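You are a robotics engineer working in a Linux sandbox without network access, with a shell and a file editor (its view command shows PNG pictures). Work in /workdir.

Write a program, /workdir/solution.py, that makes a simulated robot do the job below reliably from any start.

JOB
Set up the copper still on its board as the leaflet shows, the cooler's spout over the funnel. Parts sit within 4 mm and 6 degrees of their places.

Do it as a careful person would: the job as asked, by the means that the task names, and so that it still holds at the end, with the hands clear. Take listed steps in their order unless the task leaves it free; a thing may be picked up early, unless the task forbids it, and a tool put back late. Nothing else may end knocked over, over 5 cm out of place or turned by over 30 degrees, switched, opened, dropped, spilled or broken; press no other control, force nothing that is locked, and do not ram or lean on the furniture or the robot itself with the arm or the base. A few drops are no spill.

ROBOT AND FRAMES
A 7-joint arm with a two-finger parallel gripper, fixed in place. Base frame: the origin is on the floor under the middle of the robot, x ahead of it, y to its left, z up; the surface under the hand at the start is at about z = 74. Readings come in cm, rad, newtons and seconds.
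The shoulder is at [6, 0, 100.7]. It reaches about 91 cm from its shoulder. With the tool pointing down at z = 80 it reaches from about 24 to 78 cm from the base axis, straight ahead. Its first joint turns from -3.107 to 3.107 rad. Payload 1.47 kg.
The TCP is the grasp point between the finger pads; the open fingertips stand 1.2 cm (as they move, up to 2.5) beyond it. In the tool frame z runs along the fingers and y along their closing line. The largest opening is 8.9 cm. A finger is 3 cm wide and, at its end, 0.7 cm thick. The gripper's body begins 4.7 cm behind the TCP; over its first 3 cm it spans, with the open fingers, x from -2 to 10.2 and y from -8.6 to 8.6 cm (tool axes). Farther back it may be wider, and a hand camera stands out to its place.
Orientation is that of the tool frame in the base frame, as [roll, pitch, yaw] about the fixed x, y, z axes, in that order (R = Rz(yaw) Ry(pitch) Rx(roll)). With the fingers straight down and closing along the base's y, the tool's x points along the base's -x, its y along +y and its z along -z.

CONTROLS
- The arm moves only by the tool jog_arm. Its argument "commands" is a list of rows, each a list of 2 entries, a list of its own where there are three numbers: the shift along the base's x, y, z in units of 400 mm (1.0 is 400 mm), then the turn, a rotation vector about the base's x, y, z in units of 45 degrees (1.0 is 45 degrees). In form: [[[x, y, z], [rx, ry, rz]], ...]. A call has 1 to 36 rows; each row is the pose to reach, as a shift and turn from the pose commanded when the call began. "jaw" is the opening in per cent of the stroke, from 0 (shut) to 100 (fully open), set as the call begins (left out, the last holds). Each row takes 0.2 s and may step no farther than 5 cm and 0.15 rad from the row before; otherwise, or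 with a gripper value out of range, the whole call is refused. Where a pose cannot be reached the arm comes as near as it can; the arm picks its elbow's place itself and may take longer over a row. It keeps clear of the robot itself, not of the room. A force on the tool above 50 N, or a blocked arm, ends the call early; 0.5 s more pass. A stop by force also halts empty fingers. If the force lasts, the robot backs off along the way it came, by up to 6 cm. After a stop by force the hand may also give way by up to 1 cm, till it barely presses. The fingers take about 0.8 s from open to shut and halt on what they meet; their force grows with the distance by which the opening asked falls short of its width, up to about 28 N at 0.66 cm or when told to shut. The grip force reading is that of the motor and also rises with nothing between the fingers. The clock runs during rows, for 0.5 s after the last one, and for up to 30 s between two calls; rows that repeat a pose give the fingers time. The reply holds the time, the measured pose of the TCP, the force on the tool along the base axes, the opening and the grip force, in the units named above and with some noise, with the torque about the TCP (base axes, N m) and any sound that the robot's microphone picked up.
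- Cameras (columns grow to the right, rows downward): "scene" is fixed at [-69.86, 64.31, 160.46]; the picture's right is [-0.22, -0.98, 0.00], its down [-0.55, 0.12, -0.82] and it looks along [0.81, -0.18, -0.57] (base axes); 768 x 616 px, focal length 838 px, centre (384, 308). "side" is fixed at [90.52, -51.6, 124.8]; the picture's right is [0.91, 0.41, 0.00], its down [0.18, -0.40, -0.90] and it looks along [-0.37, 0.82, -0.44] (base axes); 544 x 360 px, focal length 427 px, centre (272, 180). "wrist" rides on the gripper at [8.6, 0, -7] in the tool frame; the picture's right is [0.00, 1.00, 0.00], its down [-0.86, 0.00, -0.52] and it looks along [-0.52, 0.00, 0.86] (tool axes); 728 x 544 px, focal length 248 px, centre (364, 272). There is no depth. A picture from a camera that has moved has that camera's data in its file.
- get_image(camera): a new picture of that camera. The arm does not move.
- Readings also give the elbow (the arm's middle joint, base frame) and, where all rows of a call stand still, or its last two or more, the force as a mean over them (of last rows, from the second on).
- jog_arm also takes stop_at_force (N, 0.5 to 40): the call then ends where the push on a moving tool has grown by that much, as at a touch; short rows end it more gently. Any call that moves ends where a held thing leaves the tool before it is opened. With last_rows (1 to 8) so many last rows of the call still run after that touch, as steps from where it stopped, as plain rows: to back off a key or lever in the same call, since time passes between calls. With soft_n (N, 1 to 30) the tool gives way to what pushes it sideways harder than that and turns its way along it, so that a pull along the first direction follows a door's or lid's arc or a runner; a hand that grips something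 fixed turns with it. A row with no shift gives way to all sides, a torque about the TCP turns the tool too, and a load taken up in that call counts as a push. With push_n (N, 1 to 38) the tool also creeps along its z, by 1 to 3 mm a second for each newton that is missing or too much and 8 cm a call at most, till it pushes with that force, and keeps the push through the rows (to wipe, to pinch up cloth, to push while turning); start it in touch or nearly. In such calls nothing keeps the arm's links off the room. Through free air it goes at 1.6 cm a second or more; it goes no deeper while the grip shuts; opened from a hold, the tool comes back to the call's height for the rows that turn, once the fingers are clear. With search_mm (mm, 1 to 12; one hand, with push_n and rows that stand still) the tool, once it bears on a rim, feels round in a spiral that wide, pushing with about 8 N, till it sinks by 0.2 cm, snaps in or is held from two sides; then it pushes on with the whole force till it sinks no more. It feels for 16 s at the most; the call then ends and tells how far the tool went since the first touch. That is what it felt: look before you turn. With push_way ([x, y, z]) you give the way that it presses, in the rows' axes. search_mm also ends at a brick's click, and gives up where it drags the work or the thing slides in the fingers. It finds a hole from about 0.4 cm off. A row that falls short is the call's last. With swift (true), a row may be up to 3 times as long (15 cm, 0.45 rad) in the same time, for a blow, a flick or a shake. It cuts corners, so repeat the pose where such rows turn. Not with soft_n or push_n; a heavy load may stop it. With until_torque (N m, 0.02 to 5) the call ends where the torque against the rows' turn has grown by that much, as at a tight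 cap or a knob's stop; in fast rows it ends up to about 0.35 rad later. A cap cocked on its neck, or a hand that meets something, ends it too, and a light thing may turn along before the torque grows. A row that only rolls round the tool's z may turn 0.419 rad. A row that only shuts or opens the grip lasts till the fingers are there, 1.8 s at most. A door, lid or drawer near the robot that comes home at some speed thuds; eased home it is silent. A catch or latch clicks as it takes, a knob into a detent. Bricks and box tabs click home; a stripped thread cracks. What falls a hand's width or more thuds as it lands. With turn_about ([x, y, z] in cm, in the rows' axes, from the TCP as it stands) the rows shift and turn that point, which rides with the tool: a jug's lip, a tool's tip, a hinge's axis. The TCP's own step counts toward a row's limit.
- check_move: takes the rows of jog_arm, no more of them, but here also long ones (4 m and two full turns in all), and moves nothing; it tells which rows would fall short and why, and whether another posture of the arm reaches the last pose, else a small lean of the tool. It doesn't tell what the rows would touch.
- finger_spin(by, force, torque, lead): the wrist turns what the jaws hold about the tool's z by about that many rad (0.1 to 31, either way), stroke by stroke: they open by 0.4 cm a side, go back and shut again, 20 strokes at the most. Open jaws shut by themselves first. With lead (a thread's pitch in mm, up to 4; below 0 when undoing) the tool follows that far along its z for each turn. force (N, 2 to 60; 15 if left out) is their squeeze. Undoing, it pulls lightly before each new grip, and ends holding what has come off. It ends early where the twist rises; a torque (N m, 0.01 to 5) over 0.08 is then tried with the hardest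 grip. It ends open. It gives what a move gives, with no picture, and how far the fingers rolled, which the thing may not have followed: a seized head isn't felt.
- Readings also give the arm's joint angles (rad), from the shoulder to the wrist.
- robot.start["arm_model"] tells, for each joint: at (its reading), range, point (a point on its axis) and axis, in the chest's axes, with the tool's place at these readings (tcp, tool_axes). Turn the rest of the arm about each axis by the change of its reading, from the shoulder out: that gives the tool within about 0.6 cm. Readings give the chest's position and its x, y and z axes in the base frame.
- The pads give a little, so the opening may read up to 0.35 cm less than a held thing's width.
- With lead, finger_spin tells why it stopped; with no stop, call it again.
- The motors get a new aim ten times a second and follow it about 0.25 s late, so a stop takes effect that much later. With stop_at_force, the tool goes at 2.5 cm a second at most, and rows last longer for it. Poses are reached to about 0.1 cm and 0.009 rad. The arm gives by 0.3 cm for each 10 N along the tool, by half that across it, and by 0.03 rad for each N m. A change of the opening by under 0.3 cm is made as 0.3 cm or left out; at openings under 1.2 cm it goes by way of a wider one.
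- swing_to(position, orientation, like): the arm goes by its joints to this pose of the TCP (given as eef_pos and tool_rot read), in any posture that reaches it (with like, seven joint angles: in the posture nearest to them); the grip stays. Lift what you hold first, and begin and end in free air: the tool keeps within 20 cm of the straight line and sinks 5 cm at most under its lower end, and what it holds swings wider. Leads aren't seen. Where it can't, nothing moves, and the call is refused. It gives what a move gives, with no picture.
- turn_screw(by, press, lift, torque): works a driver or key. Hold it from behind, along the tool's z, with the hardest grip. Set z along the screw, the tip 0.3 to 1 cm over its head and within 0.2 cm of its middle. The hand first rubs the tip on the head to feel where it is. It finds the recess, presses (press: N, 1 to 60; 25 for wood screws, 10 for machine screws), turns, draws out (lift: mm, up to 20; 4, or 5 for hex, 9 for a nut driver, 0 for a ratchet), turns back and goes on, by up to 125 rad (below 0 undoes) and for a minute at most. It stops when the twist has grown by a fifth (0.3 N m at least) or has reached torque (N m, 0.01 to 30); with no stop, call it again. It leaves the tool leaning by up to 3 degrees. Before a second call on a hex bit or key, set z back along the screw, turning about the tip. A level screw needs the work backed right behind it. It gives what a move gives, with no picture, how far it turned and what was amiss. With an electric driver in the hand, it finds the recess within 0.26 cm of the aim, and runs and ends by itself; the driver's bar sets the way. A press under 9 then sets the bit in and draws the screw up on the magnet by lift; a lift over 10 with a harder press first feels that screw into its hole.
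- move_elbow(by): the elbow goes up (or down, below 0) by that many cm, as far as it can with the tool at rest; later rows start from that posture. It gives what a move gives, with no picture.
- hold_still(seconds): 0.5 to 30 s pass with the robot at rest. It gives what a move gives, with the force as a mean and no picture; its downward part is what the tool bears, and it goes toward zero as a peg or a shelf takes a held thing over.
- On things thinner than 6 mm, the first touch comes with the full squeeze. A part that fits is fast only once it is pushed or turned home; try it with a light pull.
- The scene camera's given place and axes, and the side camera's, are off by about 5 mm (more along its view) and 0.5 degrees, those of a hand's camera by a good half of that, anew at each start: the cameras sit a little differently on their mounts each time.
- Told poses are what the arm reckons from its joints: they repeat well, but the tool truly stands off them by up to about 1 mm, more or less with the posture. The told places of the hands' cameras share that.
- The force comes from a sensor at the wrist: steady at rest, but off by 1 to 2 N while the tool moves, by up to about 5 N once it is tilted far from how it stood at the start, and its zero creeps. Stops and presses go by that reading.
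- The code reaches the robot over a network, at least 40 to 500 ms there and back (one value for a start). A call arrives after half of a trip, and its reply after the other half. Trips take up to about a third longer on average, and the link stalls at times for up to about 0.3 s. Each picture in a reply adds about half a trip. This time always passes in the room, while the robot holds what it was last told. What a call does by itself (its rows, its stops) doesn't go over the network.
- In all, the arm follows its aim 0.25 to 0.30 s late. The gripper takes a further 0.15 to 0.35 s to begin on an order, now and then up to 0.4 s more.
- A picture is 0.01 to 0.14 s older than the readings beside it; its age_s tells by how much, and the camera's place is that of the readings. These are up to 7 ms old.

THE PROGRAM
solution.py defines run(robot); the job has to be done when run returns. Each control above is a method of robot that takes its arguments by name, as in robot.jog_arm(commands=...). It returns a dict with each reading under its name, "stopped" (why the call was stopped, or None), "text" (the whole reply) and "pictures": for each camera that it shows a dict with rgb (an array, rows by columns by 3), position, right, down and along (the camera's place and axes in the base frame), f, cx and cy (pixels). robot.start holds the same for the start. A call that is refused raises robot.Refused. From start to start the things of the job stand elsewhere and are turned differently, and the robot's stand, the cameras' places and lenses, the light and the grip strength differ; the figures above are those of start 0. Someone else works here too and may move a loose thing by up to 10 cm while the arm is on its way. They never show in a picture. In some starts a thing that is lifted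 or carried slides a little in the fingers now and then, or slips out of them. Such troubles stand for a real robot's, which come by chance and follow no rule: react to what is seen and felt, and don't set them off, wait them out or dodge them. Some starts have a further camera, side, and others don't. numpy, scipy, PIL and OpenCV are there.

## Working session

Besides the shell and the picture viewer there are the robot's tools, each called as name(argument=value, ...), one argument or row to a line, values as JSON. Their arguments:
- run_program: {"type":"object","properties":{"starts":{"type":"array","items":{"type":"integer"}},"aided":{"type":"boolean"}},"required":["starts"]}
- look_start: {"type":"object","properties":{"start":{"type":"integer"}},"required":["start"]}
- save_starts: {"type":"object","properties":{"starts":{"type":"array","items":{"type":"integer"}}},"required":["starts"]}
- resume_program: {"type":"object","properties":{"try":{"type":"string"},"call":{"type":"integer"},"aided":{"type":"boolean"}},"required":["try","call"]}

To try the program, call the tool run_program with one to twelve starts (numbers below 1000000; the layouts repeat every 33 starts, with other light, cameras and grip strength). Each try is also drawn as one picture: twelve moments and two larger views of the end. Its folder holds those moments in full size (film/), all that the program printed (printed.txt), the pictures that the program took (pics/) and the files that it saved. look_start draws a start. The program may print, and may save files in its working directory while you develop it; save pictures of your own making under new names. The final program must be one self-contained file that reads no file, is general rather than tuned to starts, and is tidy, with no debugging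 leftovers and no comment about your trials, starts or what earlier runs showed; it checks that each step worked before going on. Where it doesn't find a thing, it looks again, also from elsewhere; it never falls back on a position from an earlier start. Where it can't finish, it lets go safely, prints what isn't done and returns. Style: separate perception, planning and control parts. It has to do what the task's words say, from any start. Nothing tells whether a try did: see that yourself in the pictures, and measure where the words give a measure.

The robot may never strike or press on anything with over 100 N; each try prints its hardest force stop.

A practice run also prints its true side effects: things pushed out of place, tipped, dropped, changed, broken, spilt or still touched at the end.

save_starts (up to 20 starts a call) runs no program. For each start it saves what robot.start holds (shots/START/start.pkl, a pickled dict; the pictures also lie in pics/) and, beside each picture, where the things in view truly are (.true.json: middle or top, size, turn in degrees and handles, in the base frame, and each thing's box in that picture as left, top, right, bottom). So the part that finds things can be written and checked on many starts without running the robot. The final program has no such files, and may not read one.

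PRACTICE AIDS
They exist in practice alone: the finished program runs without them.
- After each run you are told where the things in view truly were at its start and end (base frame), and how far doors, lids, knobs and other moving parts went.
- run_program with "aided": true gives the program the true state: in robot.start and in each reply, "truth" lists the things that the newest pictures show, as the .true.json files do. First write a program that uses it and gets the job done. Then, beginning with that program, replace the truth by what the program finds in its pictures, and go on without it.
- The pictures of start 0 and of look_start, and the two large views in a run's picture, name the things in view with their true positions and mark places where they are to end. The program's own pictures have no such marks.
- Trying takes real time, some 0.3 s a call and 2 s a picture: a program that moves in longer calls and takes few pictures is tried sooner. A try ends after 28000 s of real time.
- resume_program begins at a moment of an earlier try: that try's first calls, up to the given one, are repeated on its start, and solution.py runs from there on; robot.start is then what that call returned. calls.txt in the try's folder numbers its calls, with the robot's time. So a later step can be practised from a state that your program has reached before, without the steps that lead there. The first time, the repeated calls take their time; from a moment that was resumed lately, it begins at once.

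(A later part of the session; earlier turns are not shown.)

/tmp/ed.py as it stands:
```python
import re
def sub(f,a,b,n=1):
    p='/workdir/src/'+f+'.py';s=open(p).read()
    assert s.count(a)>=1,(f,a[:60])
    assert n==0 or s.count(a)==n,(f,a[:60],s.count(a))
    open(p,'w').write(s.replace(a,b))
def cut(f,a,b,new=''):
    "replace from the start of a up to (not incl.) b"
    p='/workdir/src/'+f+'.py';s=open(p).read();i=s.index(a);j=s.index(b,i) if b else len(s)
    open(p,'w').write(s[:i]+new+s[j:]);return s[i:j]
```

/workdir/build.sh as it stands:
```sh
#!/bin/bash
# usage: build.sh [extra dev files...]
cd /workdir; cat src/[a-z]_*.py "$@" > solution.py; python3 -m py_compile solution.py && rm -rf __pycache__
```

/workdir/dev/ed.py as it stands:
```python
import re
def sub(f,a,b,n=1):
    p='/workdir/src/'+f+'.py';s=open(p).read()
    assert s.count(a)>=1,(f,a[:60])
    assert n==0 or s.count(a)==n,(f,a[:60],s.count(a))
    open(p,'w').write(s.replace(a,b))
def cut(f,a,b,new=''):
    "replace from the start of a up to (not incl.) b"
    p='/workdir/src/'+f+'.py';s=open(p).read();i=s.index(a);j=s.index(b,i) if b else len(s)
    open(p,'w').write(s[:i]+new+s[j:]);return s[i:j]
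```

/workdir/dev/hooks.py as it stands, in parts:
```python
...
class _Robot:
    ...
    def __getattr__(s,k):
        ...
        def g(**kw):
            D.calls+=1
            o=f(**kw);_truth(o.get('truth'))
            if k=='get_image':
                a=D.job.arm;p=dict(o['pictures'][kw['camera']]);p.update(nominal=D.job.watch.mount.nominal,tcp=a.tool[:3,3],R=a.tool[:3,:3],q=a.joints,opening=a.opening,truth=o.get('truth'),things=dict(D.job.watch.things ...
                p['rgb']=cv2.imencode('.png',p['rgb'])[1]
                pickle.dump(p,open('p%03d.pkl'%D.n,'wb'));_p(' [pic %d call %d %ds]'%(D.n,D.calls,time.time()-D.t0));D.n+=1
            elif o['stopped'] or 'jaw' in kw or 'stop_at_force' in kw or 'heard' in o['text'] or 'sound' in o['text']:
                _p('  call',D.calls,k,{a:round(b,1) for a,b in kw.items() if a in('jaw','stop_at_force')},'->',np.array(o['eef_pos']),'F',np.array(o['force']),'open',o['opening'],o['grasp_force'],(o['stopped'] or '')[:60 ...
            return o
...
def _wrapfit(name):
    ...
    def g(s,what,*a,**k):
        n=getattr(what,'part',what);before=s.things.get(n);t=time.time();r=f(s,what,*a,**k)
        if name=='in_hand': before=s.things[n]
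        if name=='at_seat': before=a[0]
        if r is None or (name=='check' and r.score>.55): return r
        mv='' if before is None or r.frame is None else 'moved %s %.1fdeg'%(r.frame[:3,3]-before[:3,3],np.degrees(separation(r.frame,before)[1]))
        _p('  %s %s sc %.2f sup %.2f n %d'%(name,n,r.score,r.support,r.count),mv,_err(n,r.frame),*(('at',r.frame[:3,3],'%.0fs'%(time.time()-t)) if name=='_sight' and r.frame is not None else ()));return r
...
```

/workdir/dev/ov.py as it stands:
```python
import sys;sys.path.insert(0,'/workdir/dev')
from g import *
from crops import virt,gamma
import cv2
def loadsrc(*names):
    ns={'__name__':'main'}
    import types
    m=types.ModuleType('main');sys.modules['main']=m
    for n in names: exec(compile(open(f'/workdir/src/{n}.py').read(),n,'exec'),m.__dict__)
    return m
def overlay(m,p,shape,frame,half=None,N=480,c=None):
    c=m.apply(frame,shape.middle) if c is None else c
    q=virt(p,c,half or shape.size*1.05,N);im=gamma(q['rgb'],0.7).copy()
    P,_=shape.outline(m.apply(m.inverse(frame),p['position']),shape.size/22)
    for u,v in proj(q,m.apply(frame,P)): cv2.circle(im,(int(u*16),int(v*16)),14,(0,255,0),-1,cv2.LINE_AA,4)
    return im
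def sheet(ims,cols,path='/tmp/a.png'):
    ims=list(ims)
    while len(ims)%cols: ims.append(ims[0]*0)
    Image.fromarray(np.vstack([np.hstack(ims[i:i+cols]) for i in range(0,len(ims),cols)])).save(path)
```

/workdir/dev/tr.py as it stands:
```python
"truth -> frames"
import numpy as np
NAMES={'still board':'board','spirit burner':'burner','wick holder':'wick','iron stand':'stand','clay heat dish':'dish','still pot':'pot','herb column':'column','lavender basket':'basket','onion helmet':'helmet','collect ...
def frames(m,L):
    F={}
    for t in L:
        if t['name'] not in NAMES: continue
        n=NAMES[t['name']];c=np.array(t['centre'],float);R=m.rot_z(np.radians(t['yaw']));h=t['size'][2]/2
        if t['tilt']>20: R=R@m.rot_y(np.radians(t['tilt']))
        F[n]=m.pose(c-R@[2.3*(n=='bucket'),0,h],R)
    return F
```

View /tmp/016_start10.png

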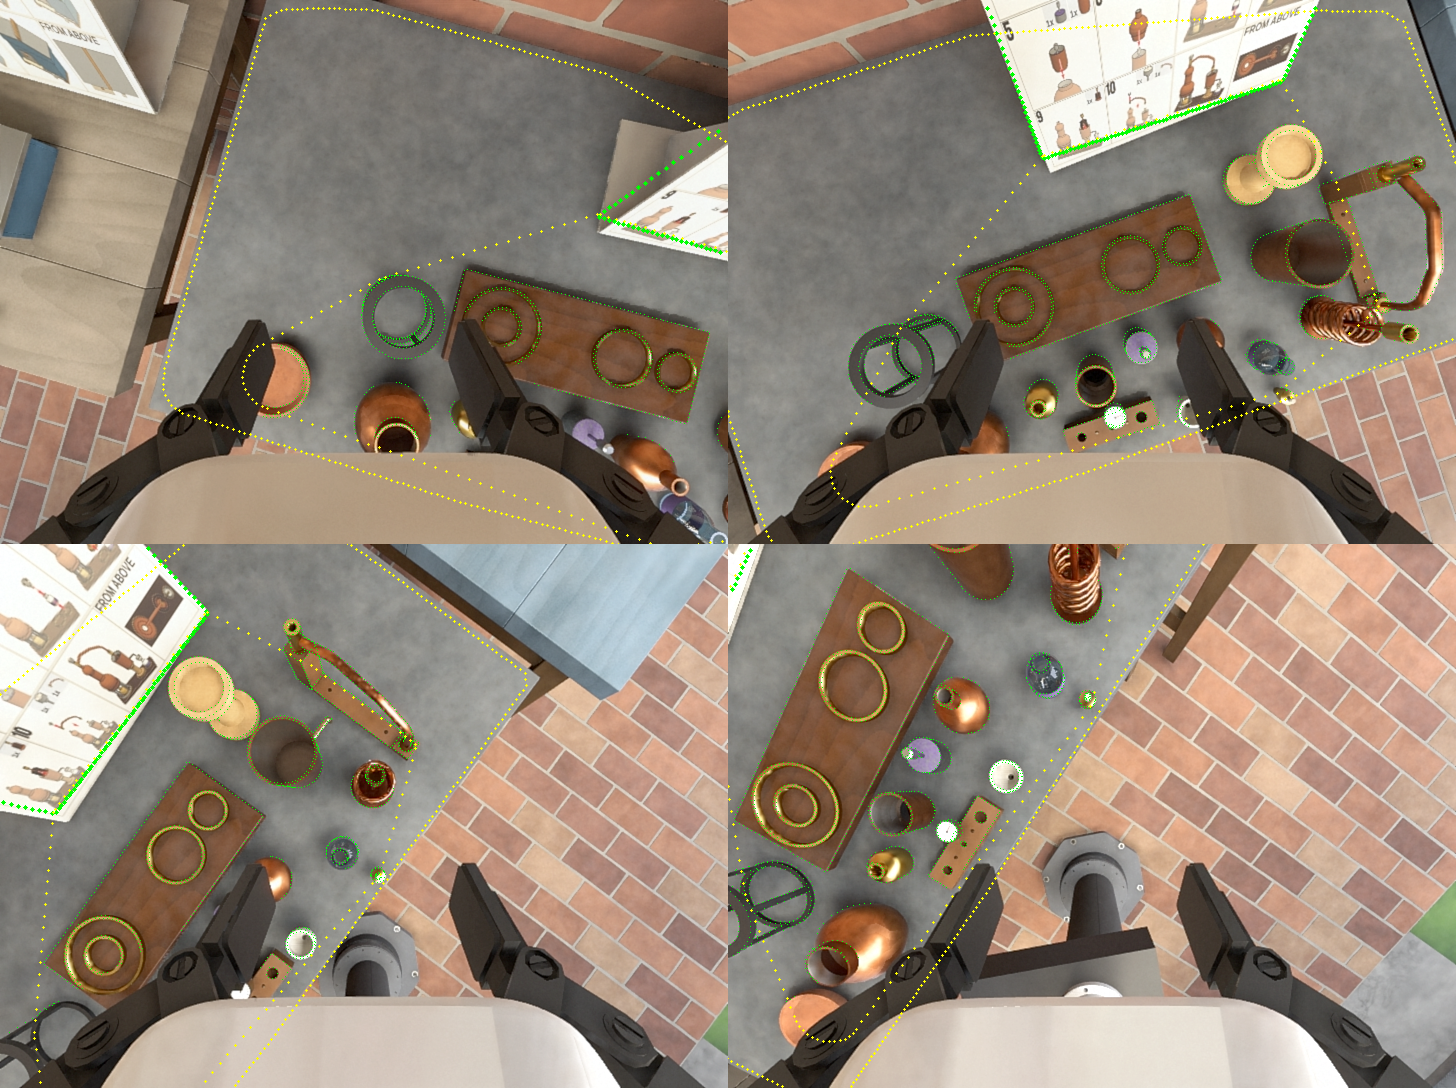

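```bash
cd /workdir
cd dev; export OMP_NUM_THREADS=1; timeout 560 python3 tplan.py $(seq 0 2 32) > /tmp/o1 2>&1 & timeout 560 python3 tplan.py $(seq 1 2 32) > /tmp/o2 2>&1; wait; cat /tmp/o1 /tmp/o2 | grep -E 'FAIL|ASIDE|Error|absent' | cut -c1-200; wc -l /tmp/o1 /tmp/o2
cd ..; python3 - <<'E'
s=open('dev/hooks.py').read()
s=s.replace("""'open',o['opening'],o['grasp_force'],(o['stopped'] or '')[:60],""","""'open',o['opening'],o['grasp_force'],(o['stopped'] or '')[:60],*(['q',np.array(o['joint angles'])] if 'stop_at_force' not in kw else []),""")
s=s.replace("elif o['stopped'] or 'jaw' in kw","elif o['stopped'] or k!='jog_arm' or 'short' in o['text'] or 'jaw' in kw").replace("if 'sound' in l or 'heard' in l]","if 'sound' in l or 'heard' in l or 'short' in l]")
s=s.replace("if r is None or (name=='check' and r.score>.55): return r","if r is None or (name=='check' and r.score>.5): return r")
open('dev/hooks.py','w').write(s)
E
./build.sh dev/hooks.py
```

```text
32 33 pede-ASIDE:52 (10) burn:10 wick:-10 stan:3 dish:27 pot:10 colu:20 bask:20 helm:38 buck:5 pipe:61 ther:30
  17 /tmp/o1
  16 /tmp/o2
  33 total
```

run_program(
  starts=[1,17,32,4],
  aided=true,
)

```text
start 1: the program ran to its end; ended at 742 s after 164 calls; force stops 0; side effects: none; picture: runs/017_start1/film.png
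truly, at the start (base frame, cm): still board middle [60.0, -20.5, 75.1], turned -97.0 degrees; spirit burner middle [43.9, -10.1, 76.1], turned 77.0 degrees; wick holder middle [37.7, -15.8, 75.1], turned -50.0 degrees; iron stand middle [59.7, 12.1, 77.9], turned 5.0 degrees; clay heat dish middle [41.8, 20.5, 75.0], turned -101.0 degrees; still pot middle [39.9, 2.0, 78.2], turned 22.0 degrees; herb column middle [41.4, -17.8, 76.9], turned -87.0 degrees; lavender basket middle [46.0, -29.4, 77.0], turned -91.0 degrees; onion helmet middle [43.9, -37.4, 77.7], turned 173.0 degrees; collecting flask middle [35.4, -45.3, 76.8], turned -1.0 degrees; enamel funnel middle [35.2, -31.0, 75.9], turned 92.0 degrees; cooler pedestal middle [65.1, -57.5, 78.6], turned 73.0 degrees; cooler bucket middle [47.1, -55.1, 78.3], turned -96.0 degrees; cooling coil middle [35.4, -54.2, 79.8], turned -178.0 degrees; swan neck pipe middle [47.2, -66.0, 80.1], turned 180.0 degrees; dial thermometer middle [35.2, -37.3, 75.7], turned 104.0 degrees
truly, at the end (base frame, cm): still board middle [60.0, -20.5, 75.1], turned -97.0 degrees; spirit burner middle [61.5, -8.1, 77.7], turned 159.0 degrees; wick holder middle [37.7, -15.8, 75.1], turned -50.0 degrees; iron stand middle [59.7, 12.1, 77.9], turned 5.0 degrees; clay heat dish middle [41.8, 20.5, 75.0], turned -101.0 degrees; still pot middle [39.9, 2.0, 78.2], turned 22.0 degrees; herb column middle [41.4, -17.8, 76.9], turned -87.0 degrees; lavender basket middle [46.0, -29.4, 77.0], turned -91.0 degrees; onion helmet middle [43.9, -37.4, 77.7], turned 173.0 degrees; collecting flask middle [35.4, -45.3, 76.8], turned -1.0 degrees; enamel funnel middle [35.2, -31.0, 75.9], turned 92.0 degrees; cooler pedestal middle [65.1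, -57.5, 78.6], turned 73.0 degrees; cooler bucket middle [47.1, -55.1, 78.3], turned -96.0 degrees; cooling coil middle [35.4, -54.2, 79.8], turned -178.0 degrees; swan neck pipe middle [47.2, -66.0, 80.1], turned 180.0 degrees; dial thermometer middle [35.2, -37.3, 75.7], turned 104.0 degrees
Setback: not where it was: the pipe. [call 46 pic 22]
Stopped: the wick cannot be found. [call 164 pic 76]
Not done: wick, stand, dish, pot, column, basket, helmet, flask, funnel, pedestal, bucket, coil, pipe, thermometer. [call 164 pic 76]
real 1814s [call 164 pic 76]

start 17: the program ran to its end; ended at 795 s after 210 calls; force stops 0; side effects: none; picture: runs/017_start17/film.png
truly, at the start (base frame, cm): still board middle [53.2, -20.9, 75.1], turned -93.0 degrees; spirit burner middle [35.3, -6.4, 76.1], turned -106.0 degrees; wick holder middle [35.3, -20.4, 75.7], turned -62.0 degrees; iron stand middle [61.6, 11.2, 77.9], turned -142.0 degrees; clay heat dish middle [42.7, 29.3, 75.0], turned -126.0 degrees; still pot middle [39.2, 10.7, 78.2], turned -12.0 degrees; herb column middle [37.0, -14.2, 76.9], turned -95.0 degrees; lavender basket middle [39.1, -27.2, 77.0], turned -88.0 degrees; onion helmet middle [37.6, -37.1, 77.7], turned 101.0 degrees; collecting flask middle [28.0, -39.0, 76.8], turned -94.0 degrees; enamel funnel middle [25.9, -2.9, 75.4], turned -176.0 degrees; cooler pedestal middle [57.3, -49.3, 78.6], turned -37.0 degrees; cooler bucket middle [39.6, -51.8, 78.3], turned 173.0 degrees; cooling coil middle [42.5, -74.1, 79.8], turned 41.0 degrees; swan neck pipe middle [42.2, -61.0, 80.1], turned 180.0 degrees; dial thermometer middle [29.0, -27.0, 75.7], turned -89.0 degrees
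truly, at the end (base frame, cm): still board middle [53.2, -20.9, 75.1], turned -93.0 degrees; spirit burner middle [54.0, -8.5, 77.7], turned -49.0 degrees; wick holder middle [54.0, -8.4, 80.1], turned 40.0 degrees; iron stand middle [54.1, -8.4, 79.5], turned 176.0 degrees; clay heat dish middle [42.7, 29.3, 75.0], turned -126.0 degrees; still pot middle [39.2, 10.7, 78.2], turned -12.0 degrees; herb column middle [37.0, -14.2, 76.9], turned -95.0 degrees; lavender basket middle [39.1, -27.2, 77.0], turned -88.0 degrees; onion helmet middle [37.6, -37.1, 77.7], turned 101.0 degrees; collecting flask middle [28.0, -39.0, 76.8], turned -94.0 degrees; enamel funnel middle [25.9, -2.9, 75.4], turned -176.0 degrees; cooler pedestal middle [57.3, -49.3, 78.6], turned -37.0 degrees; cooler bucket middle [39.6, -51.8, 78.3], turned 173.0 degrees; cooling coil middle [42.5, -74.1, 79.8], turned 41.0 degrees; swan neck pipe middle [42.2, -61.0, 80.1], turned 180.0 degrees; dial thermometer middle [29.0, -27.0, 75.7], turned -89.0 degrees
Setback: the arm did not get through (stopped in row 6: the held thing left the tool; the commanded pose is now the measured one). [call 66 pic 25]
Setback: not where it was: the rack. [call 140 pic 59]
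Setback: not where it was: the rack. [call 149 pic 63]
Setback: not where it was: the rack. [call 158 pic 67]
Setback: not where it was: the rack. [call 167 pic 71]
Setback: not where it was: the rack. [call 176 pic 75]
Setback: not where it was: the rack. [call 185 pic 79]
Setback: not where it was: the rack. [call 194 pic 83]
Setback: not where it was: the rack. [call 203 pic 87]
Stopped: the dish cannot be put in its place. [call 210 pic 90]
Not done: dish, pot, column, basket, helmet, flask, funnel, pedestal, bucket, coil, pipe, thermometer. [call 210 pic 90]
real 1692s [call 210 pic 90]

start 32: the program ran to its end; ended at 1057 s after 288 calls; force stops 0; side effects: none; picture: runs/017_start32/film.png
truly, at the start (base frame, cm): still board middle [63.3, -34.8, 75.1], turned 88.0 degrees; spirit burner middle [35.9, -13.0, 76.1], turned -44.0 degrees; wick holder middle [48.5, -9.9, 75.7], turned 21.0 degrees; iron stand middle [63.7, 5.0, 77.9], turned -50.0 degrees; clay heat dish middle [39.4, 15.6, 75.0], turned -95.0 degrees; still pot middle [37.5, -1.7, 78.2], turned -89.0 degrees; herb column middle [37.8, -24.4, 76.9], turned -63.0 degrees; lavender basket middle [50.0, -30.9, 77.0], turned 139.0 degrees; onion helmet middle [31.6, -38.9, 77.7], turned -54.0 degrees; collecting flask middle [33.0, -51.2, 76.8], turned -102.0 degrees; enamel funnel middle [46.7, -42.9, 75.9], turned -75.0 degrees; cooler pedestal middle [65.7, -64.4, 78.6], turned 126.0 degrees; cooler bucket middle [45.4, -58.9, 78.3], turned -86.0 degrees; cooling coil middle [33.8, -60.6, 79.8], turned -176.0 degrees; swan neck pipe middle [47.2, -71.0, 80.1], turned 180.0 degrees; dial thermometer middle [49.3, -20.6, 75.7], turned 87.0 degrees
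truly, at the end (base frame, cm): still board middle [63.3, -34.8, 75.1], turned 88.0 degrees; spirit burner middle [63.0, -47.2, 77.7], turned 164.0 degrees; wick holder middle [63.0, -47.2, 80.1], turned -71.0 degrees; iron stand middle [63.0, -47.3, 79.5], turned -2.0 degrees; clay heat dish middle [63.0, -47.4, 83.8], turned 98.0 degrees; still pot middle [63.0, -47.3, 88.0], turned -136.0 degrees; herb column middle [63.0, -47.4, 93.9], turned -80.0 degrees; lavender basket middle [63.0, -47.3, 95.6], turned 122.0 degrees; onion helmet middle [62.9, -47.3, 99.3], turned -40.0 degrees; collecting flask middle [63.8, -19.1, 78.4], turned -74.0 degrees; enamel funnel middle [46.7, -42.9, 75.9], turned -75.0 degrees; cooler pedestal middle [52.0, -2.0, 78.6], turned 171.0 degrees; cooler bucket middle [45.4, -58.9, 78.3], turned -86.0 degrees; cooling coil middle [33.8, -60.6, 79.8], turned -176.0 degrees; swan neck pipe middle [47.2, -71.0, 80.1], turned 180.0 degrees; dial thermometer middle [49.3, -20.6, 75.7], turned 87.0 degrees
aside pedestal [call 38 pic 18]
Setback: the arm did not get through (None). [call 109 pic 36]
Setback: the arm cannot rise. [call 110 pic 36]
Setback: the arm cannot rise. [call 111 pic 36]
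Setback: the flask did not stay where it was put. [call 203 pic 72]
Stopped: the flask cannot be found. [call 288 pic 114]
Not done: flask, funnel, pedestal, bucket, coil, pipe, thermometer. [call 288 pic 114]
real 3527s [call 288 pic 114]

start 4: the program ran to its end; ended at 980 s after 261 calls; force stops 0; side effects: none; picture: runs/017_start4/film.png
truly, at the start (base frame, cm): still board middle [67.4, 38.1, 75.1], turned 134.0 degrees; spirit burner middle [55.5, 12.2, 76.1], turned 146.0 degrees; wick holder middle [56.9, 24.4, 75.7], turned -149.0 degrees; iron stand middle [43.6, 58.0, 77.9], turned -74.0 degrees; clay heat dish middle [25.7, 54.5, 75.0], turned -43.0 degrees; still pot middle [22.8, 36.0, 78.2], turned 52.0 degrees; herb column middle [42.1, 35.3, 76.9], turned 175.0 degrees; lavender basket middle [49.3, 3.7, 77.0], turned 150.0 degrees; onion helmet middle [62.6, 18.3, 77.7], turned 136.0 degrees; collecting flask middle [45.6, 26.0, 76.8], turned 78.0 degrees; enamel funnel middle [41.5, 13.8, 75.9], turned 31.0 degrees; cooler pedestal middle [90.0, 16.5, 78.6], turned 129.0 degrees; cooler bucket middle [71.3, 10.0, 78.3], turned -131.0 degrees; cooling coil middle [62.3, -0.4, 79.8], turned -19.0 degrees; swan neck pipe middle [83.6, -2.7, 80.1], turned -135.0 degrees; dial thermometer middle [36.1, 42.3, 75.7], turned -150.0 degrees
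truly, at the end (base frame, cm): still board middle [67.4, 38.1, 75.1], turned 134.0 degrees; spirit burner middle [76.1, 29.1, 77.7], turned 160.0 degrees; wick holder middle [76.0, 29.0, 80.1], turned -121.0 degrees; iron stand middle [76.2, 29.1, 79.5], turned -47.0 degrees; clay heat dish middle [76.2, 29.1, 83.8], turned -149.0 degrees; still pot middle [76.1, 29.1, 88.0], turned 21.0 degrees; herb column middle [76.1, 29.1, 93.9], turned 158.0 degrees; lavender basket middle [76.1, 29.3, 95.6], turned 180.0 degrees; onion helmet middle [76.1, 29.1, 99.3], turned 150.0 degrees; collecting flask middle [56.4, 49.4, 78.4], turned 92.0 degrees; enamel funnel middle [56.5, 49.3, 81.6], turned 24.0 degrees; cooler pedestal middle [62.6, 43.0, 80.2], turned 158.0 degrees; cooler bucket middle [60.9, 44.8, 88.5], turned 134.0 degrees; cooling coil middle [62.6, 43.1, 91.1], turned 25.0 degrees; swan neck pipe middle [83.6, -2.7, 80.1], turned -135.0 degrees; dial thermometer middle [36.1, 42.3, 75.7], turned -150.0 degrees
Setback: the pipe cannot be reached. [call 208 pic 67]
Setback: the pipe cannot be reached. [call 228 pic 76]
Setback: the pipe cannot be reached. [call 242 pic 82]
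Stopped: the pipe cannot be put in its place. [call 261 pic 91]
Not done: pipe, thermometer. [call 261 pic 91]
real 2109s [call 261 pic 91]
```

```bash
cd /workdir; sed -n '/^== stand/,$p' runs/017_start17/log.txt | cut -c1-200 | grep -v '^ \[pic' | head -75
```

```text
== stand call 60 520s tilt 3 [ 0.27 58.33 82.11 -0.4  -0.05 -0.  ] [-0.11 45.19 83.64  0.84 -0.04 -0.  ] q3 -0.1
  call 61 jog_arm {'jaw': 48.4} -> [62.26 16.16 89.02] F [ 0.4 -0.2 -0.2] open 4.33 0.0  q [ 0.23  0.47  0.07  1.63 -0.09  1.06  0.46]
  follow stand sc 0.78 sup 0.85 n 784 moved [ 0.05 -0.01 -0.05] 0.1deg err [ 0.04 -0.05 -0.03] lean 0.0/0 dyaw -0.0
  call 63 jog_arm {'stop_at_force': 4.0} -> [62.17 15.76 82.04] F [ 0.3 -0.2  0. ] open 4.33 0.1 
  call 64 jog_arm {'jaw': 0.0} -> [62.18 15.8  82.11] F [-1.1  0.4  0.8] open 1.8 27.7  q [ 0.23  0.56  0.07  1.71 -0.09  0.9   0.47]
  call 66 jog_arm {} -> [59.8  14.59 94.12] F [ 0.2  0.1 -0.3] open 0.0 22.7 stopped in row 6: the held thing left the tool; the commande q [ 0.22  0.33  0.07  1.7  -0.07  1.14  0.42]
!! Setback: the arm did not get through (stopped in row 6: the held thing left the tool; the commanded pose is now the measured one). [call 66 pic 25]
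  check funnel sc 0.46 sup 0.51 n 137 moved [-0.03  0.01  0.  ] 0.0deg err [ 0.03 -0.16  0.07] lean 68.8/66
  at_seat stand sc -0.09 sup 0.20 n 939 moved [-0.2   0.08  0.  ] 0.5deg err [ -6.57 -30.76   1.55] lean 0.0/0 dyaw -35.7
  _sight stand sc 0.89 sup 0.81 n 1100  err [-0.    0.09 -0.04] lean 0.0/0 dyaw 0.1 at [60.4  22.49 73.96] 6s
  at_seat pipe sc 0.00 sup 0.00 n 0 moved [0. 0. 0.] 0.0deg err [-2.03  5.26 21.19] lean 0.0/0 dyaw 97.7
  _sight pipe sc 0.46 sup 0.28 n 278  err [11.56 50.14 -3.36] lean 92.1/0 dyaw 95.4 at [ 59.38 -10.33  76.96] 20s
  check funnel sc 0.48 sup 0.48 n 254 moved [ 0.03  0.05 -0.  ] 0.0deg err [ 0.1  -0.12  0.07] lean 68.8/66
  at_seat pipe sc 0.02 sup 0.15 n 189 moved [ 0.08 -0.03  0.  ] 0.4deg err [-1.95  5.23 21.19] lean 0.0/0 dyaw 98.1
  _sight pipe sc 0.48 sup 0.26 n 672  err [ 8.78 38.25 -3.35] lean 93.2/0 dyaw 87.2 at [ 56.61 -23.02  77.06] 45s
  at_seat pipe sc 0.00 sup 0.00 n 0 moved [0. 0. 0.] 0.0deg err [-2.03  5.26 21.19] lean 0.0/0 dyaw 97.7
  _sight pipe sc 0.42 sup 0.26 n 436  err [ 8.08 37.99 -3.34] lean 95.1/0 dyaw -65.3 at [ 55.38 -20.65  77.27] 40s
  at_seat pipe sc 0.02 sup 0.15 n 189 moved [ 0.08 -0.03  0.  ] 0.4deg err [-1.95  5.23 21.19] lean 0.0/0 dyaw 98.1
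  _sight pipe sc 0.48 sup 0.27 n 708  err [ 8.69 38.09 -3.36] lean 89.9/0 dyaw 88.6 at [ 56.54 -23.05  76.73] 48s
  at_seat pipe sc 0.00 sup 0.00 n 0 moved [0. 0. 0.] 0.0deg err [-2.03  5.26 21.19] lean 0.0/0 dyaw 97.7
  _sight pipe sc 0.42 sup 0.25 n 127  err [18.32 42.82 -4.91] lean 91.8/0 dyaw -82.8 at [ 66.12 -17.48  75.36] 66s
  at_seat pipe sc 0.03 sup 0.12 n 200 moved [ 0.05  0.04 -0.  ] 0.3deg err [-1.98  5.3  21.19] lean 0.0/0 dyaw 98.0
  _sight pipe sc 0.47 sup 0.25 n 735  err [ 8.97 48.44 -3.34] lean 100.5/0 dyaw -79.2 at [ 56.63 -11.52  77.79] 99s
  at_seat pipe sc 0.00 sup 0.00 n 0 moved [0. 0. 0.] 0.0deg err [-2.03  5.26 21.19] lean 0.0/0 dyaw 97.7
  _sight pipe sc 0.50 sup 0.26 n 392  err [ 9.27 47.58 -3.35] lean 93.4/0 dyaw -73.2 at [ 56.87 -11.78  77.09] 68s
== stand call 127 1269s tilt 3 [ 0.32 56.36 82.06 -0.53  0.04 -0.  ] [-0.25 46.02 83.64 -0.59  0.05  0.  ] q3 0.2
  call 128 jog_arm {'jaw': 48.4} -> [59.41 17.63 89.11] F [ 0.   0.2 -0.6] open 4.35 0.0  q [-0.12  0.4   0.48  1.8  -0.18  0.97  0.64]
  follow stand sc 0.84 sup 0.86 n 765 moved [0.03 0.   0.02] 0.0deg err [ 0.03  0.09 -0.01] lean 0.0/0 dyaw 0.1
  call 130 jog_arm {'stop_at_force': 4.0} -> [59.42 17.89 82.1 ] F [ 0.1  0.  -0.5] open 4.35 0.0 
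  call 131 jog_arm {'jaw': 0.0} -> [59.41 17.88 82.1 ] F [-1.3 -0.6  0.7] open 1.8 28.4  q [-0.08  0.51  0.44  1.85 -0.24  0.81  0.68]
  in_hand stand sc 0.84 sup 0.84 n 855 moved [-0.19 -0.19 -0.22] 1.8deg err [ 0.1  -0.08 -0.04] lean 1.6/2 dyaw 0.6
  settle board sc 0.79 sup 0.79 n 230 moved [-0.01 -0.03  0.  ] 0.1deg err [ 0.13 -0.05 -0.06] lean 0.0/0 dyaw -0.3
  call 135 jog_arm {'stop_at_force': 3.0} -> [ 50.54 -11.55  83.77] F [ 0.2  0.2 -3.4] open 1.8 28.4 stopped in row 30: the force on the tool changed by as much 
  touch short 0.04 [0.03 0.01 0.04]
  call 136 jog_arm {'jaw': 48.4} -> [ 50.55 -11.55  83.78] F [ 0.1  0.  -0.5] open 4.25 0.0  q [-0.44  0.14  0.16  2.29  0.06  0.67  0.52]
  at_seat stand sc 0.85 sup 0.79 n 779 moved [ 0.03 -0.02  0.01] 0.3deg err [ 0.01 -0.08 -0.04] lean 0.0/0 dyaw 0.3
  PLACED stand misfit 0.15 [0.   0.06 0.01] TRUE [-0.03  0.24 -0.  ] 0
== dish call 138 1354s tilt 27 [ 0.65 53.32 77.5   1.44  0.47  0.  ] [-0.22 54.83 86.26  1.21  0.47 -0.  ] q3 0.2
  call 139 jog_arm {'jaw': 23.1} -> [51.08 33.99 83.73] F [1.  0.4 0.3] open 2.05 0.1  q [ 0.33  0.98  0.56  1.04 -0.34  1.7  -1.28]
  follow dish sc 1.13 sup 0.94 n 363 moved [ 0.03  0.23 -0.  ] 0.0deg err [ 0.08  0.12 -0.02] lean 0.0/0
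  check flask sc 0.47 sup 0.50 n 38 moved [ 0.  0. -0.] 0.0deg err [ 0.07 -0.13  0.01] lean 0.0/0
  check rack sc 0.20 sup 0.36 n 74 moved [-0.01  0.01 -0.  ] 0.1deg 
!! Setback: not where it was: the rack. [call 140 pic 59]
  check pipe sc 0.40 sup 0.15 n 426 moved [-0.1  -0.03 -0.  ] 0.0deg err [ 9.18 47.55 -3.35] lean 93.4/0 dyaw -73.1
  _sight rack sc 1.18 sup 0.96 n 285   at [ 27.77 -14.09  73.99] 0s
== dish call 146 1395s tilt 27 [ 0.66 53.48 77.5   1.44  0.47  0.  ] [-0.22 54.83 86.26  1.21  0.47 -0.  ] q3 0.2
  call 147 jog_arm {'jaw': 23.1} -> [42.62 27.87 91.01] F [0.9 0.4 0.4] open 2.05 0.0  q [ 0.76  0.41 -0.16  1.64  0.1   1.57 -1.52]
  call 148 jog_arm {'jaw': 23.1} -> [51.11 34.15 83.73] F [0.9 0.3 0.1] open 2.05 0.2  q [ 0.69  0.9  -0.12  1.05  0.13  1.66 -1.51]
  follow dish sc 1.12 sup 0.93 n 354 moved [-0.03 -0.03 -0.02] 0.0deg err [ 0.05  0.09 -0.04] lean 0.0/0
  check flask sc 0.45 sup 0.47 n 38 moved [-0.    0.01 -0.  ] 0.0deg err [ 0.07 -0.13  0.01] lean 0.0/0
  check rack sc 0.16 sup 0.35 n 74 moved [ 0.01  0.01 -0.  ] 0.0deg 
!! Setback: not where it was: the rack. [call 149 pic 63]
  check pipe sc 0.40 sup 0.17 n 425 moved [-0.1  0.  -0. ] 0.1deg err [ 9.17 47.57 -3.35] lean 93.4/0 dyaw -73.0
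  _sight rack sc 1.14 sup 0.91 n 284   at [ 27.76 -14.07  73.99] 0s
== dish call 155 1432s tilt 27 [ 0.66 53.43 77.48  1.44  0.47  0.  ] [-0.22 54.83 86.26  1.21  0.47 -0.  ] q3 0.2
  call 156 jog_arm {'jaw': 23.1} -> [42.73 27.78 90.98] F [0.6 0.4 0. ] open 2.05 0.1  q [ 0.77  0.41 -0.17  1.64  0.1   1.56 -1.52]
  call 157 jog_arm {'jaw': 23.1} -> [51.01 34.19 83.74] F [1.3 0.8 0.6] open 2.05 0.0  q [ 0.7   0.91 -0.13  1.05  0.13  1.67 -1.52]
  follow dish sc 1.12 sup 0.93 n 357 moved [ 0.04  0.01 -0.  ] 0.0deg err [ 0.09  0.1  -0.04] lean 0.0/0
  check flask sc 0.49 sup 0.50 n 38 moved [ 0.01  0.   -0.  ] 0.0deg err [ 0.08 -0.13  0.01] lean 0.0/0
  check funnel sc 0.45 sup 0.60 n 63 moved [ 0.02  0.01 -0.  ] 0.0deg err [ 0.08 -0.16  0.07] lean 68.8/66
  check rack sc 0.28 sup 0.43 n 74 moved [ 0.02  0.02 -0.  ] 0.0deg 
!! Setback: not where it was: the rack. [call 158 pic 67]
  check pipe sc 0.41 sup 0.16 n 426 moved [-0.1  -0.05 -0.  ] 0.0deg err [ 9.17 47.53 -3.35] lean 93.4/0 dyaw -73.2
  _sight rack sc 1.22 sup 1.00 n 282   at [ 27.75 -14.08  73.98] 0s
== dish call 164 1471s tilt 27 [ 0.66 53.47 77.48  1.44  0.47  0.  ] [-0.22 54.83 86.26  1.21  0.47 -0.  ] q3 0.2
  call 165 jog_arm {'jaw': 23.1} -> [42.74 27.85 91.07] F [0.8 0.2 0.1] open 2.05 0.0  q [ 0.78  0.41 -0.18  1.64  0.1   1.56 -1.53]
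  call 166 jog_arm {'jaw': 23.1} -> [51.08 34.11 83.6 ] F [0.9 0.2 0.2] open 2.05 0.0  q [ 0.7   0.9  -0.14  1.06  0.14  1.66 -1.53]
  follow dish sc 1.13 sup 0.94 n 359 moved [-0.05 -0.01 -0.  ] 0.0deg err [ 0.04  0.08 -0.04] lean 0.0/0
  check flask sc 0.45 sup 0.47 n 38 moved [ 0.  0. -0.] 0.0deg err [ 0.07 -0.13  0.01] lean 0.0/0
  check rack sc 0.19 sup 0.38 n 74 moved [-0.01  0.    0.  ] 0.1deg 
!! Setback: not where it was: the rack. [call 167 pic 71]
  check pipe sc 0.36 sup 0.13 n 426 moved [-0.06  0.01 -0.  ] 0.1deg err [ 9.21 47.58 -3.35] lean 93.4/0 dyaw -73.1
  _sight rack sc 1.22 sup 0.99 n 287   at [ 27.72 -14.09  73.98] 0s
== dish call 173 1513s tilt 27 [ 0.66 53.42 77.48  1.44  0.47  0.  ] [-0.22 54.83 86.26  1.21  0.47 -0.  ] q3 0.2
  call 174 jog_arm {'jaw': 23.1} -> [42.65 27.87 90.92] F [1.  0.3 0.3] open 2.05 0.0  q [ 0.78  0.41 -0.18  1.65  0.1   1.56 -1.54]
```

```bash
cd /workdir; sed -n '/^mount/,$p' runs/017_start32/log.txt | cut -c1-215 | grep -E '^==|!!|PLACED|_sight|check|touch| q \[' | grep -v "'jaw'" | head -90
```

```text
  _sight pipe sc 0.35 sup 0.20 n 199  err [53.22 56.32 -4.89] lean 90.9/0 dyaw 100.6 at [ 94.87 -15.72  75.3 ] 38s
  _sight pipe sc 0.44 sup 0.20 n 640  err [17.33 37.24 -3.38] lean 94.0/0 dyaw -60.3 at [ 69.42 -30.96  77.11] 79s
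== pedestal ASIDE call 38 387s tilt 52 [-0.82 87.38 82.99  0.04  0.   -0.91] [-0.04 45.62 82.98  0.04  0.   -0.91] q3 -0.7
!! aside pedestal [call 38 pic 18]
  touch short 0.01 [ 0.01 -0.    0.01]
  PLACED pedestal misfit 0.06 [25.46 12.25 -1.59] TRUE [25.39 12.44 -1.6 ] 0
== burner call 49 470s tilt 10 [-0.39 32.66 77.55 -1.71  0.    0.17] [-0.7  74.41 79.15  2.24  0.    0.17] q3 0.7
  touch short -0.03 [ 0.04  0.01 -0.03]
  PLACED burner misfit 0.28 [ 0.11 -0.03 -0.  ] TRUE [ 0.1  -0.13  0.  ] 0
== wick call 62 540s tilt 10 [-0.25 43.84 78.18 -1.32  0.    0.17] [-0.7  73.28 82.56 -2.47 -0.    0.17] q3 0.2
  touch short 0.03 [-0.01  0.02  0.03]
  PLACED wick misfit 0.16 [ 0.17 -0.12  0.  ] TRUE [ 0.1  -0.13 -0.05] 0
== stand call 73 589s tilt 3 [ 0.17 58.86 82.11 -0.24 -0.05  0.  ] [-0.69 69.4  83.69  1.44 -0.04  0.  ] q3 -0.4
  touch short 0.01 [ 0.05 -0.    0.01]
  PLACED stand misfit 0.21 [ 0.03 -0.08 -0.01] TRUE [-0.   -0.14 -0.  ] 0
== dish call 84 653s tilt 27 [ 0.41 43.27 77.52  1.42  0.47 -0.  ] [-0.78 71.89 86.31 -0.3   0.47  0.  ] q3 0.2
  touch short -0.05 [ 0.03 -0.03 -0.05]
  PLACED dish misfit 0.27 [-0.07 -0.04 -0.01] TRUE [-0.1  -0.14 -0.  ] 0
== pot call 99 721s tilt 10 [-0.05 31.34 83.28  0.05 -0.   -0.17] [-0.69 73.75 93.07 -0.12 -0.   -0.17] q3 -0.0
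  touch short 0.03 [ 0.09 -0.03  0.03]
  call 109 jog_arm {} -> [ 62.1  -46.34  98.76] F [-0.5  0.4 -0.3] open 8.27 0.0  q [-0.68  1.   -0.01  0.5  -0.01  1.47  0.12] out of reach, approached as far as the arm can: row 6 (row 6: the arm is stretched; sho
!! Setback: the arm did not get through (None). [call 109 pic 36]
  call 110 jog_arm {} -> [ 61.94 -46.3   99.35] F [-0.3  0.3 -0.6] open 8.27 0.0  q [-0.68  1.07 -0.01  0.37 -0.01  1.54  0.12] out of reach, approached as far as the arm can: row 1 (row 1: the arm is stretched; sho
!! Setback: the arm cannot rise. [call 110 pic 36]
  call 111 jog_arm {} -> [ 61.89 -46.19  99.72] F [-0.4  0.5 -0.5] open 8.27 0.1  q [-0.68  1.05 -0.01  0.39 -0.01  1.54  0.12] out of reach, approached as far as the arm can: row 1 (row 1: the arm is stretched; sho
!! Setback: the arm cannot rise. [call 111 pic 36]
  _sight pipe sc 0.36 sup 0.23 n 160  err [25.12 34.91 -4.89] lean 93.6/0 dyaw 88.9 at [ 77.96 -36.2   75.57] 30s
  _sight pipe sc 0.46 sup 0.21 n 422  err [13.5  33.48 -3.32] lean 98.3/0 dyaw -79.9 at [ 66.21 -36.58  77.6 ] 45s
  _sight pipe sc 0.34 sup 0.19 n 351  err [53.25 79.62 -4.91] lean 90.0/0 dyaw -100.0 at [94.89  9.6  75.19] 57s
== column call 153 2451s tilt 20 [-0.66 39.42 79.4   0.13 -0.   -0.35] [-0.69 73.42 96.39 -0.12 -0.   -0.35] q3 -0.7
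  touch short 0.02 [ 0.02 -0.04  0.02]
  PLACED column misfit 0.09 [-0.05 -0.06 -0.  ] TRUE [-0.1  -0.14  0.  ] 0
== basket call 164 2517s tilt 20 [-0.61 53.85 80.64  0.09 -0.   -0.35] [-0.69 74.11 99.23 -0.12 -0.   -0.35] q3 -0.4
  touch short 0.05 [0.01 0.02 0.05]
  PLACED basket misfit 0.09 [-0.06 -0.07  0.  ] TRUE [-0.   -0.14 -0.  ] 0
== helmet call 175 2565s tilt 30 [-0.99 46.37 82.97 -0.06 -0.   -0.52] [ -0.69  73.89 104.56  -0.12  -0.    -0.52] q3 -0.3
  touch short -0.00 [-0.03  0.03 -0.  ]
  PLACED helmet misfit 0.08 [-0.02 -0.07 -0.  ] TRUE [-0.01 -0.04 -0.  ] 0
== flask call 186 2609s tilt 0 [-1.08 57.88 80.75  0.3   0.    0.  ] [-0.32 60.85 82.33  0.03  0.    0.  ] q3 -0.2
  touch short 0.06 [ 0.01 -0.02  0.06]
!! Setback: the flask did not stay where it was put. [call 203 pic 72]
  _sight pipe sc 0.44 sup 0.25 n 527  err [14.7  40.31 -3.36] lean 94.1/0 dyaw 59.6 at [ 66.75 -33.56  77.14] 40s
  _sight flask sc 0.21 sup 0.33 n 120  err [-14.31 -22.93  -2.2 ] lean 113.8/0 at [ 51.8  -40.93  77.33] 17s
  _sight pipe sc 0.39 sup 0.25 n 671  err [13.32 38.29 -3.32] lean 99.3/0 dyaw 59.1 at [ 65.29 -35.61  77.69] 57s
  _sight flask sc 0.37 sup 0.53 n 461  err [ 0.04  0.14 -0.05] lean 0.0/0 at [ 63.84 -18.96  75.55] 24s
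  _sight pipe sc 0.39 sup 0.19 n 704  err [16.6  40.8  -3.33] lean 93.1/0 dyaw 99.7 at [ 58.23 -31.14  77.07] 69s
  _sight flask sc 0.37 sup 0.53 n 461  err [ 0.04  0.14 -0.05] lean 0.0/0 at [ 63.84 -18.96  75.55] 25s
  _sight pipe sc 0.41 sup 0.27 n 190  err [-17.7   43.84  -4.88] lean 94.3/0 dyaw 87.9 at [ 23.87 -26.97  75.65] 34s
  _sight flask sc 0.42 sup 0.53 n 311  err [ 0.14 -0.04 -0.05] lean 0.0/0 at [ 63.94 -19.14  75.55] 14s
  _sight pipe sc 0.41 sup 0.20 n 617  err [16.98 37.08 -3.38] lean 89.4/0 dyaw -60.9 at [ 69.12 -31.17  76.66] 54s
  _sight flask sc 0.38 sup 0.51 n 437  err [ 0.05  0.   -0.05] lean 0.0/0 at [ 63.85 -19.1   75.55] 27s
  _sight pipe sc 0.41 sup 0.20 n 617  err [16.98 37.08 -3.38] lean 89.4/0 dyaw -60.9 at [ 69.12 -31.17  76.66] 47s
  _sight flask sc 0.35 sup 0.50 n 439  err [ 0.05  0.04 -0.05] lean 0.0/0 at [ 63.85 -19.06  75.55] 22s
!! Stopped: the flask cannot be found. [call 288 pic 114]
!! Not done: flask, funnel, pedestal, bucket, coil, pipe, thermometer. [call 288 pic 114]
!! real 3527s [call 288 pic 114]
```

```bash
cd /workdir; for s in 1 17 32; do echo "## $s"; sed -n '1,/^== burner/p' runs/017_start$s/log.txt | grep -E '_sight (pipe|cradle|wick|funnel|coil|leaflet)|follow (pipe|cradle|wick|funnel)|mount|!!' | cut -c1-170; done;  sed -n '/^== burner/,$p' runs/017_start1/log.txt | grep -E 'check|!!|_sight' | cut -c1-150 | head -20; cd dev; python3 show.py 017_start17 '1:pipe!:20' '2:pipe!:20' '3:pipe!:20' '7:pipe!:20'; cp /tmp/a.png /tmp/b.png;  python3 show.py 017_start32 '1:pipe!:20' '2:pipe!:20' '3:pipe!:20' '7:pipe!:20'; python3 -c "
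import cv2,numpy as np
cv2.imwrite('/tmp/a.png',np.vstack([cv2.imread('/tmp/b.png'),cv2.imread('/tmp/a.png')]))"
```

```text
## 1
  _sight leaflet sc 0.69 sup 0.47 n 329   at [ 74.91 -46.89  73.99] 5s
  _sight cradle sc 0.79 sup 0.64 n 330   at [ 47.23 -66.04  74.4 ] 5s
  _sight pipe sc 0.00 sup 0.00 n 0  
  _sight coil sc 0.76 sup 0.61 n 306  err [-0.14 -0.07  0.01] lean 0.0/0 at [ 35.26 -54.27  74.01] 3s
  _sight funnel sc 0.89 sup 0.73 n 271  err [ 0.04 -0.01  0.  ] lean 0.0/0 at [ 35.24 -31.01  74.  ] 1s
  _sight wick sc 0.44 sup 0.27 n 83  err [-3.1  56.95  0.11] lean 121.7/71 at [34.26 39.7  76.12] 20s
  follow cradle sc 0.79 sup 0.64 n 328 moved [0. 0. 0.] 0.1deg 
  follow funnel sc 0.91 sup 0.74 n 271 moved [0.03 0.03 0.  ] 0.0deg err [ 0.04 -0.01  0.  ] lean 0.0/0
mount [-0.26  0.29 -0.34] [-0.24  0.16  0.28] missing ['pipe', 'wick']
  _sight pipe sc 0.29 sup 0.23 n 298  err [-11.5   43.63  -4.88] lean 92.9/0 dyaw 88.3 at [ 41.34 -22.55  75.5 ] 28s
  _sight wick sc 0.45 sup 0.27 n 84  err [-3.2  56.96  0.1 ] lean 121.6/71 at [34.2  39.7  76.12] 9s
  _sight pipe sc 0.49 sup 0.29 n 757  err [10.58 53.61 -3.29] lean 99.6/0 dyaw -94.8 at [ 63.33 -12.83  77.76] 86s
  _sight wick sc 0.45 sup 0.31 n 208  err [-3.85 -9.59  0.36] lean 93.8/71 at [ 32.11 -25.27  75.58] 32s
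  _sight pipe sc 0.47 sup 0.23 n 541  err [11.23 45.12 -3.33] lean 93.9/0 dyaw 111.7 at [ 53.19 -22.97  77.15] 35s
## 17
  _sight leaflet sc 0.97 sup 0.76 n 323   at [ 74.7  -44.87  73.99] 4s
  _sight cradle sc 0.76 sup 0.64 n 406   at [ 42.52 -61.1   74.4 ] 6s
  _sight pipe sc 0.00 sup 0.00 n 0  
  _sight coil sc 0.88 sup 0.72 n 130  err [ 0.2  -0.12 -0.  ] lean 0.0/0 at [ 42.7  -74.22  74.  ] 3s
  _sight funnel sc 0.72 sup 0.64 n 254  err [ 0.07 -0.16  0.07] lean 68.8/66 at [26.42 -4.78 74.79] 8s
  _sight wick sc 0.74 sup 0.60 n 216  err [ 0.06 -0.08  0.05] lean 0.0/0 at [ 35.36 -20.48  74.  ] 2s
  follow cradle sc 0.76 sup 0.64 n 404 moved [0.   0.01 0.  ] 0.0deg 
  follow funnel sc 0.70 sup 0.62 n 254 moved [-0.04 -0.02  0.01] 1.1deg err [ 0.06 -0.17  0.06] lean 69.4/66
  follow wick sc 0.72 sup 0.57 n 216 moved [-0.01  0.01 -0.  ] 0.0deg err [ 0.06 -0.08  0.05] lean 0.0/0
mount [-0.    0.09 -0.28] [-0.23 -0.05  0.12] missing ['pipe']
  _sight pipe sc 0.34 sup 0.21 n 257  err [ 2.6  31.5  -4.87] lean 94.1/0 dyaw -99.2 at [ 39.24 -28.6   75.64] 36s
  _sight pipe sc 0.46 sup 0.23 n 697  err [13.16 48.13 -3.37] lean 91.2/0 dyaw -98.7 at [ 49.78 -12.02  76.84] 85s
## 32
  _sight leaflet sc 0.74 sup 0.55 n 273   at [ 78.65 -55.29  74.  ] 4s
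  _sight cradle sc 0.81 sup 0.69 n 371   at [ 47.35 -71.01  74.39] 13s
  _sight pipe sc 0.00 sup 0.00 n 0  
  _sight coil sc 0.70 sup 0.55 n 260  err [-0.06 -0.05  0.  ] lean 0.0/0 at [ 33.74 -60.65  74.  ] 2s
  _sight funnel sc 0.95 sup 0.74 n 311  err [ 0.04 -0.06  0.01] lean 0.0/0 at [ 46.74 -42.96  74.01] 2s
  _sight wick sc 0.90 sup 0.70 n 220  err [-0.03 -0.02  0.05] lean 0.0/0 at [48.47 -9.92 74.  ] 1s
  follow cradle sc 0.77 sup 0.65 n 371 moved [-0.02  0.   -0.01] 0.1deg 
  follow funnel sc 0.94 sup 0.74 n 311 moved [-0. -0.  0.] 0.0deg err [ 0.04 -0.03  0.01] lean 0.0/0
  follow wick sc 0.88 sup 0.68 n 221 moved [-0. -0.  0.] 0.0deg err [-0.02 -0.03  0.05] lean 0.0/0
mount [-0.19 -0.42 -0.24] [0.35 0.38 0.19] missing ['pipe']
  _sight pipe sc 0.35 sup 0.20 n 199  err [53.22 56.32 -4.89] lean 90.9/0 dyaw 100.6 at [ 94.87 -15.72  75.3 ] 38s
  _sight pipe sc 0.44 sup 0.20 n 640  err [17.33 37.24 -3.38] lean 94.0/0 dyaw -60.3 at [ 69.42 -30.96  77.11] 79s
!! aside pedestal [call 38 pic 18]
  check pipe sc 0.32 sup 0.10 n 228 moved [-0.07 -0.01 -0.  ] 0.0deg err [11.15 45.11 -3.34] lean 93.9/0 dyaw 111.7
!! Setback: not where it was: the pipe. [call 46 pic 22]
  _sight pipe sc 0.46 sup 0.26 n 489  err [15.16 42.98 -3.4 ] lean 90.0/0 dyaw -130.2 at [ 58.04 -19.38  76.69] 35s
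  _sight wick sc 0.49 sup 0.37 n 112  err [-5.48  0.75  0.4 ] lean 73.5/71 at [ 31.28 -16.44  75.  ] 13s
  _sight wick sc 0.42 sup 0.28 n 163  err [ 0.44 -0.29 -0.01] lean 85.3/71 at [ 36.93 -14.84  74.95] 8s
  _sight pipe sc 0.40 sup 0.16 n 735  err [10.63 41.71 -3.33] lean 98.5/0 dyaw -68.9 at [ 63.03 -22.24  77.6 ] 41s
  _sight wick sc 0.40 sup 0.25 n 244  err [-3.81  0.78  0.34] lean 93.6/71 at [ 32.17 -15.33  75.55] 25s
  _sight pipe sc 0.45 sup 0.27 n 616  err [16.33 50.79 -3.37] lean 89.5/0 dyaw 110.5 at [ 58.24 -17.18  76.68] 83s
  _sight wick sc 0.41 sup 0.27 n 252  err [-3.8   0.77  0.34] lean 93.2/71 at [ 32.18 -15.31  75.54] 37s
  _sight pipe sc 0.45 sup 0.27 n 616  err [16.33 50.79 -3.37] lean 89.5/0 dyaw 110.5 at [ 58.24 -17.18  76.68] 118s
  _sight wick sc 0.46 sup 0.31 n 251  err [-3.8   0.73  0.36] lean 92.8/71 at [ 32.17 -15.35  75.54] 54s
  _sight pipe sc 0.53 sup 0.34 n 167  err [20.   51.11 -4.92] lean 91.1/0 dyaw -81.9 at [ 72.79 -14.1   75.29] 56s
  _sight wick sc 0.47 sup 0.34 n 73  err [-5.47  0.78  0.4 ] lean 73.6/71 at [ 31.28 -16.41  75.  ] 19s
  _sight pipe sc 0.49 sup 0.31 n 169  err [19.51 42.46 -4.88] lean 93.5/0 dyaw 69.7 at [ 72.   -25.5   75.56] 27s
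  _sight wick sc 0.44 sup 0.33 n 212  err [0.22 0.22 0.15] lean 116.9/71 at [ 36.95 -16.8   76.05] 9s
  _sight wick sc 0.40 sup 0.26 n 242  err [-3.8   0.75  0.34] lean 93.1/71 at [ 32.18 -15.34  75.53] 19s
  _sight wick sc 0.42 sup 0.24 n 218  err [-6.14  3.15  0.39] lean 74.2/71 at [ 33.23 -12.91  75.02] 33s
  _sight wick sc 0.45 sup 0.29 n 241  err [-3.79 -6.73  0.35] lean 92.5/71 at [ 32.16 -22.45  75.53] 27s
!! Stopped: the wick cannot be found. [call 164 pic 76]
!! Not done: wick, stand, dish, pot, column, basket, helmet, flask, funnel, pedestal, bucket, coil, pipe, thermometer. [call 164 pic 76]
```

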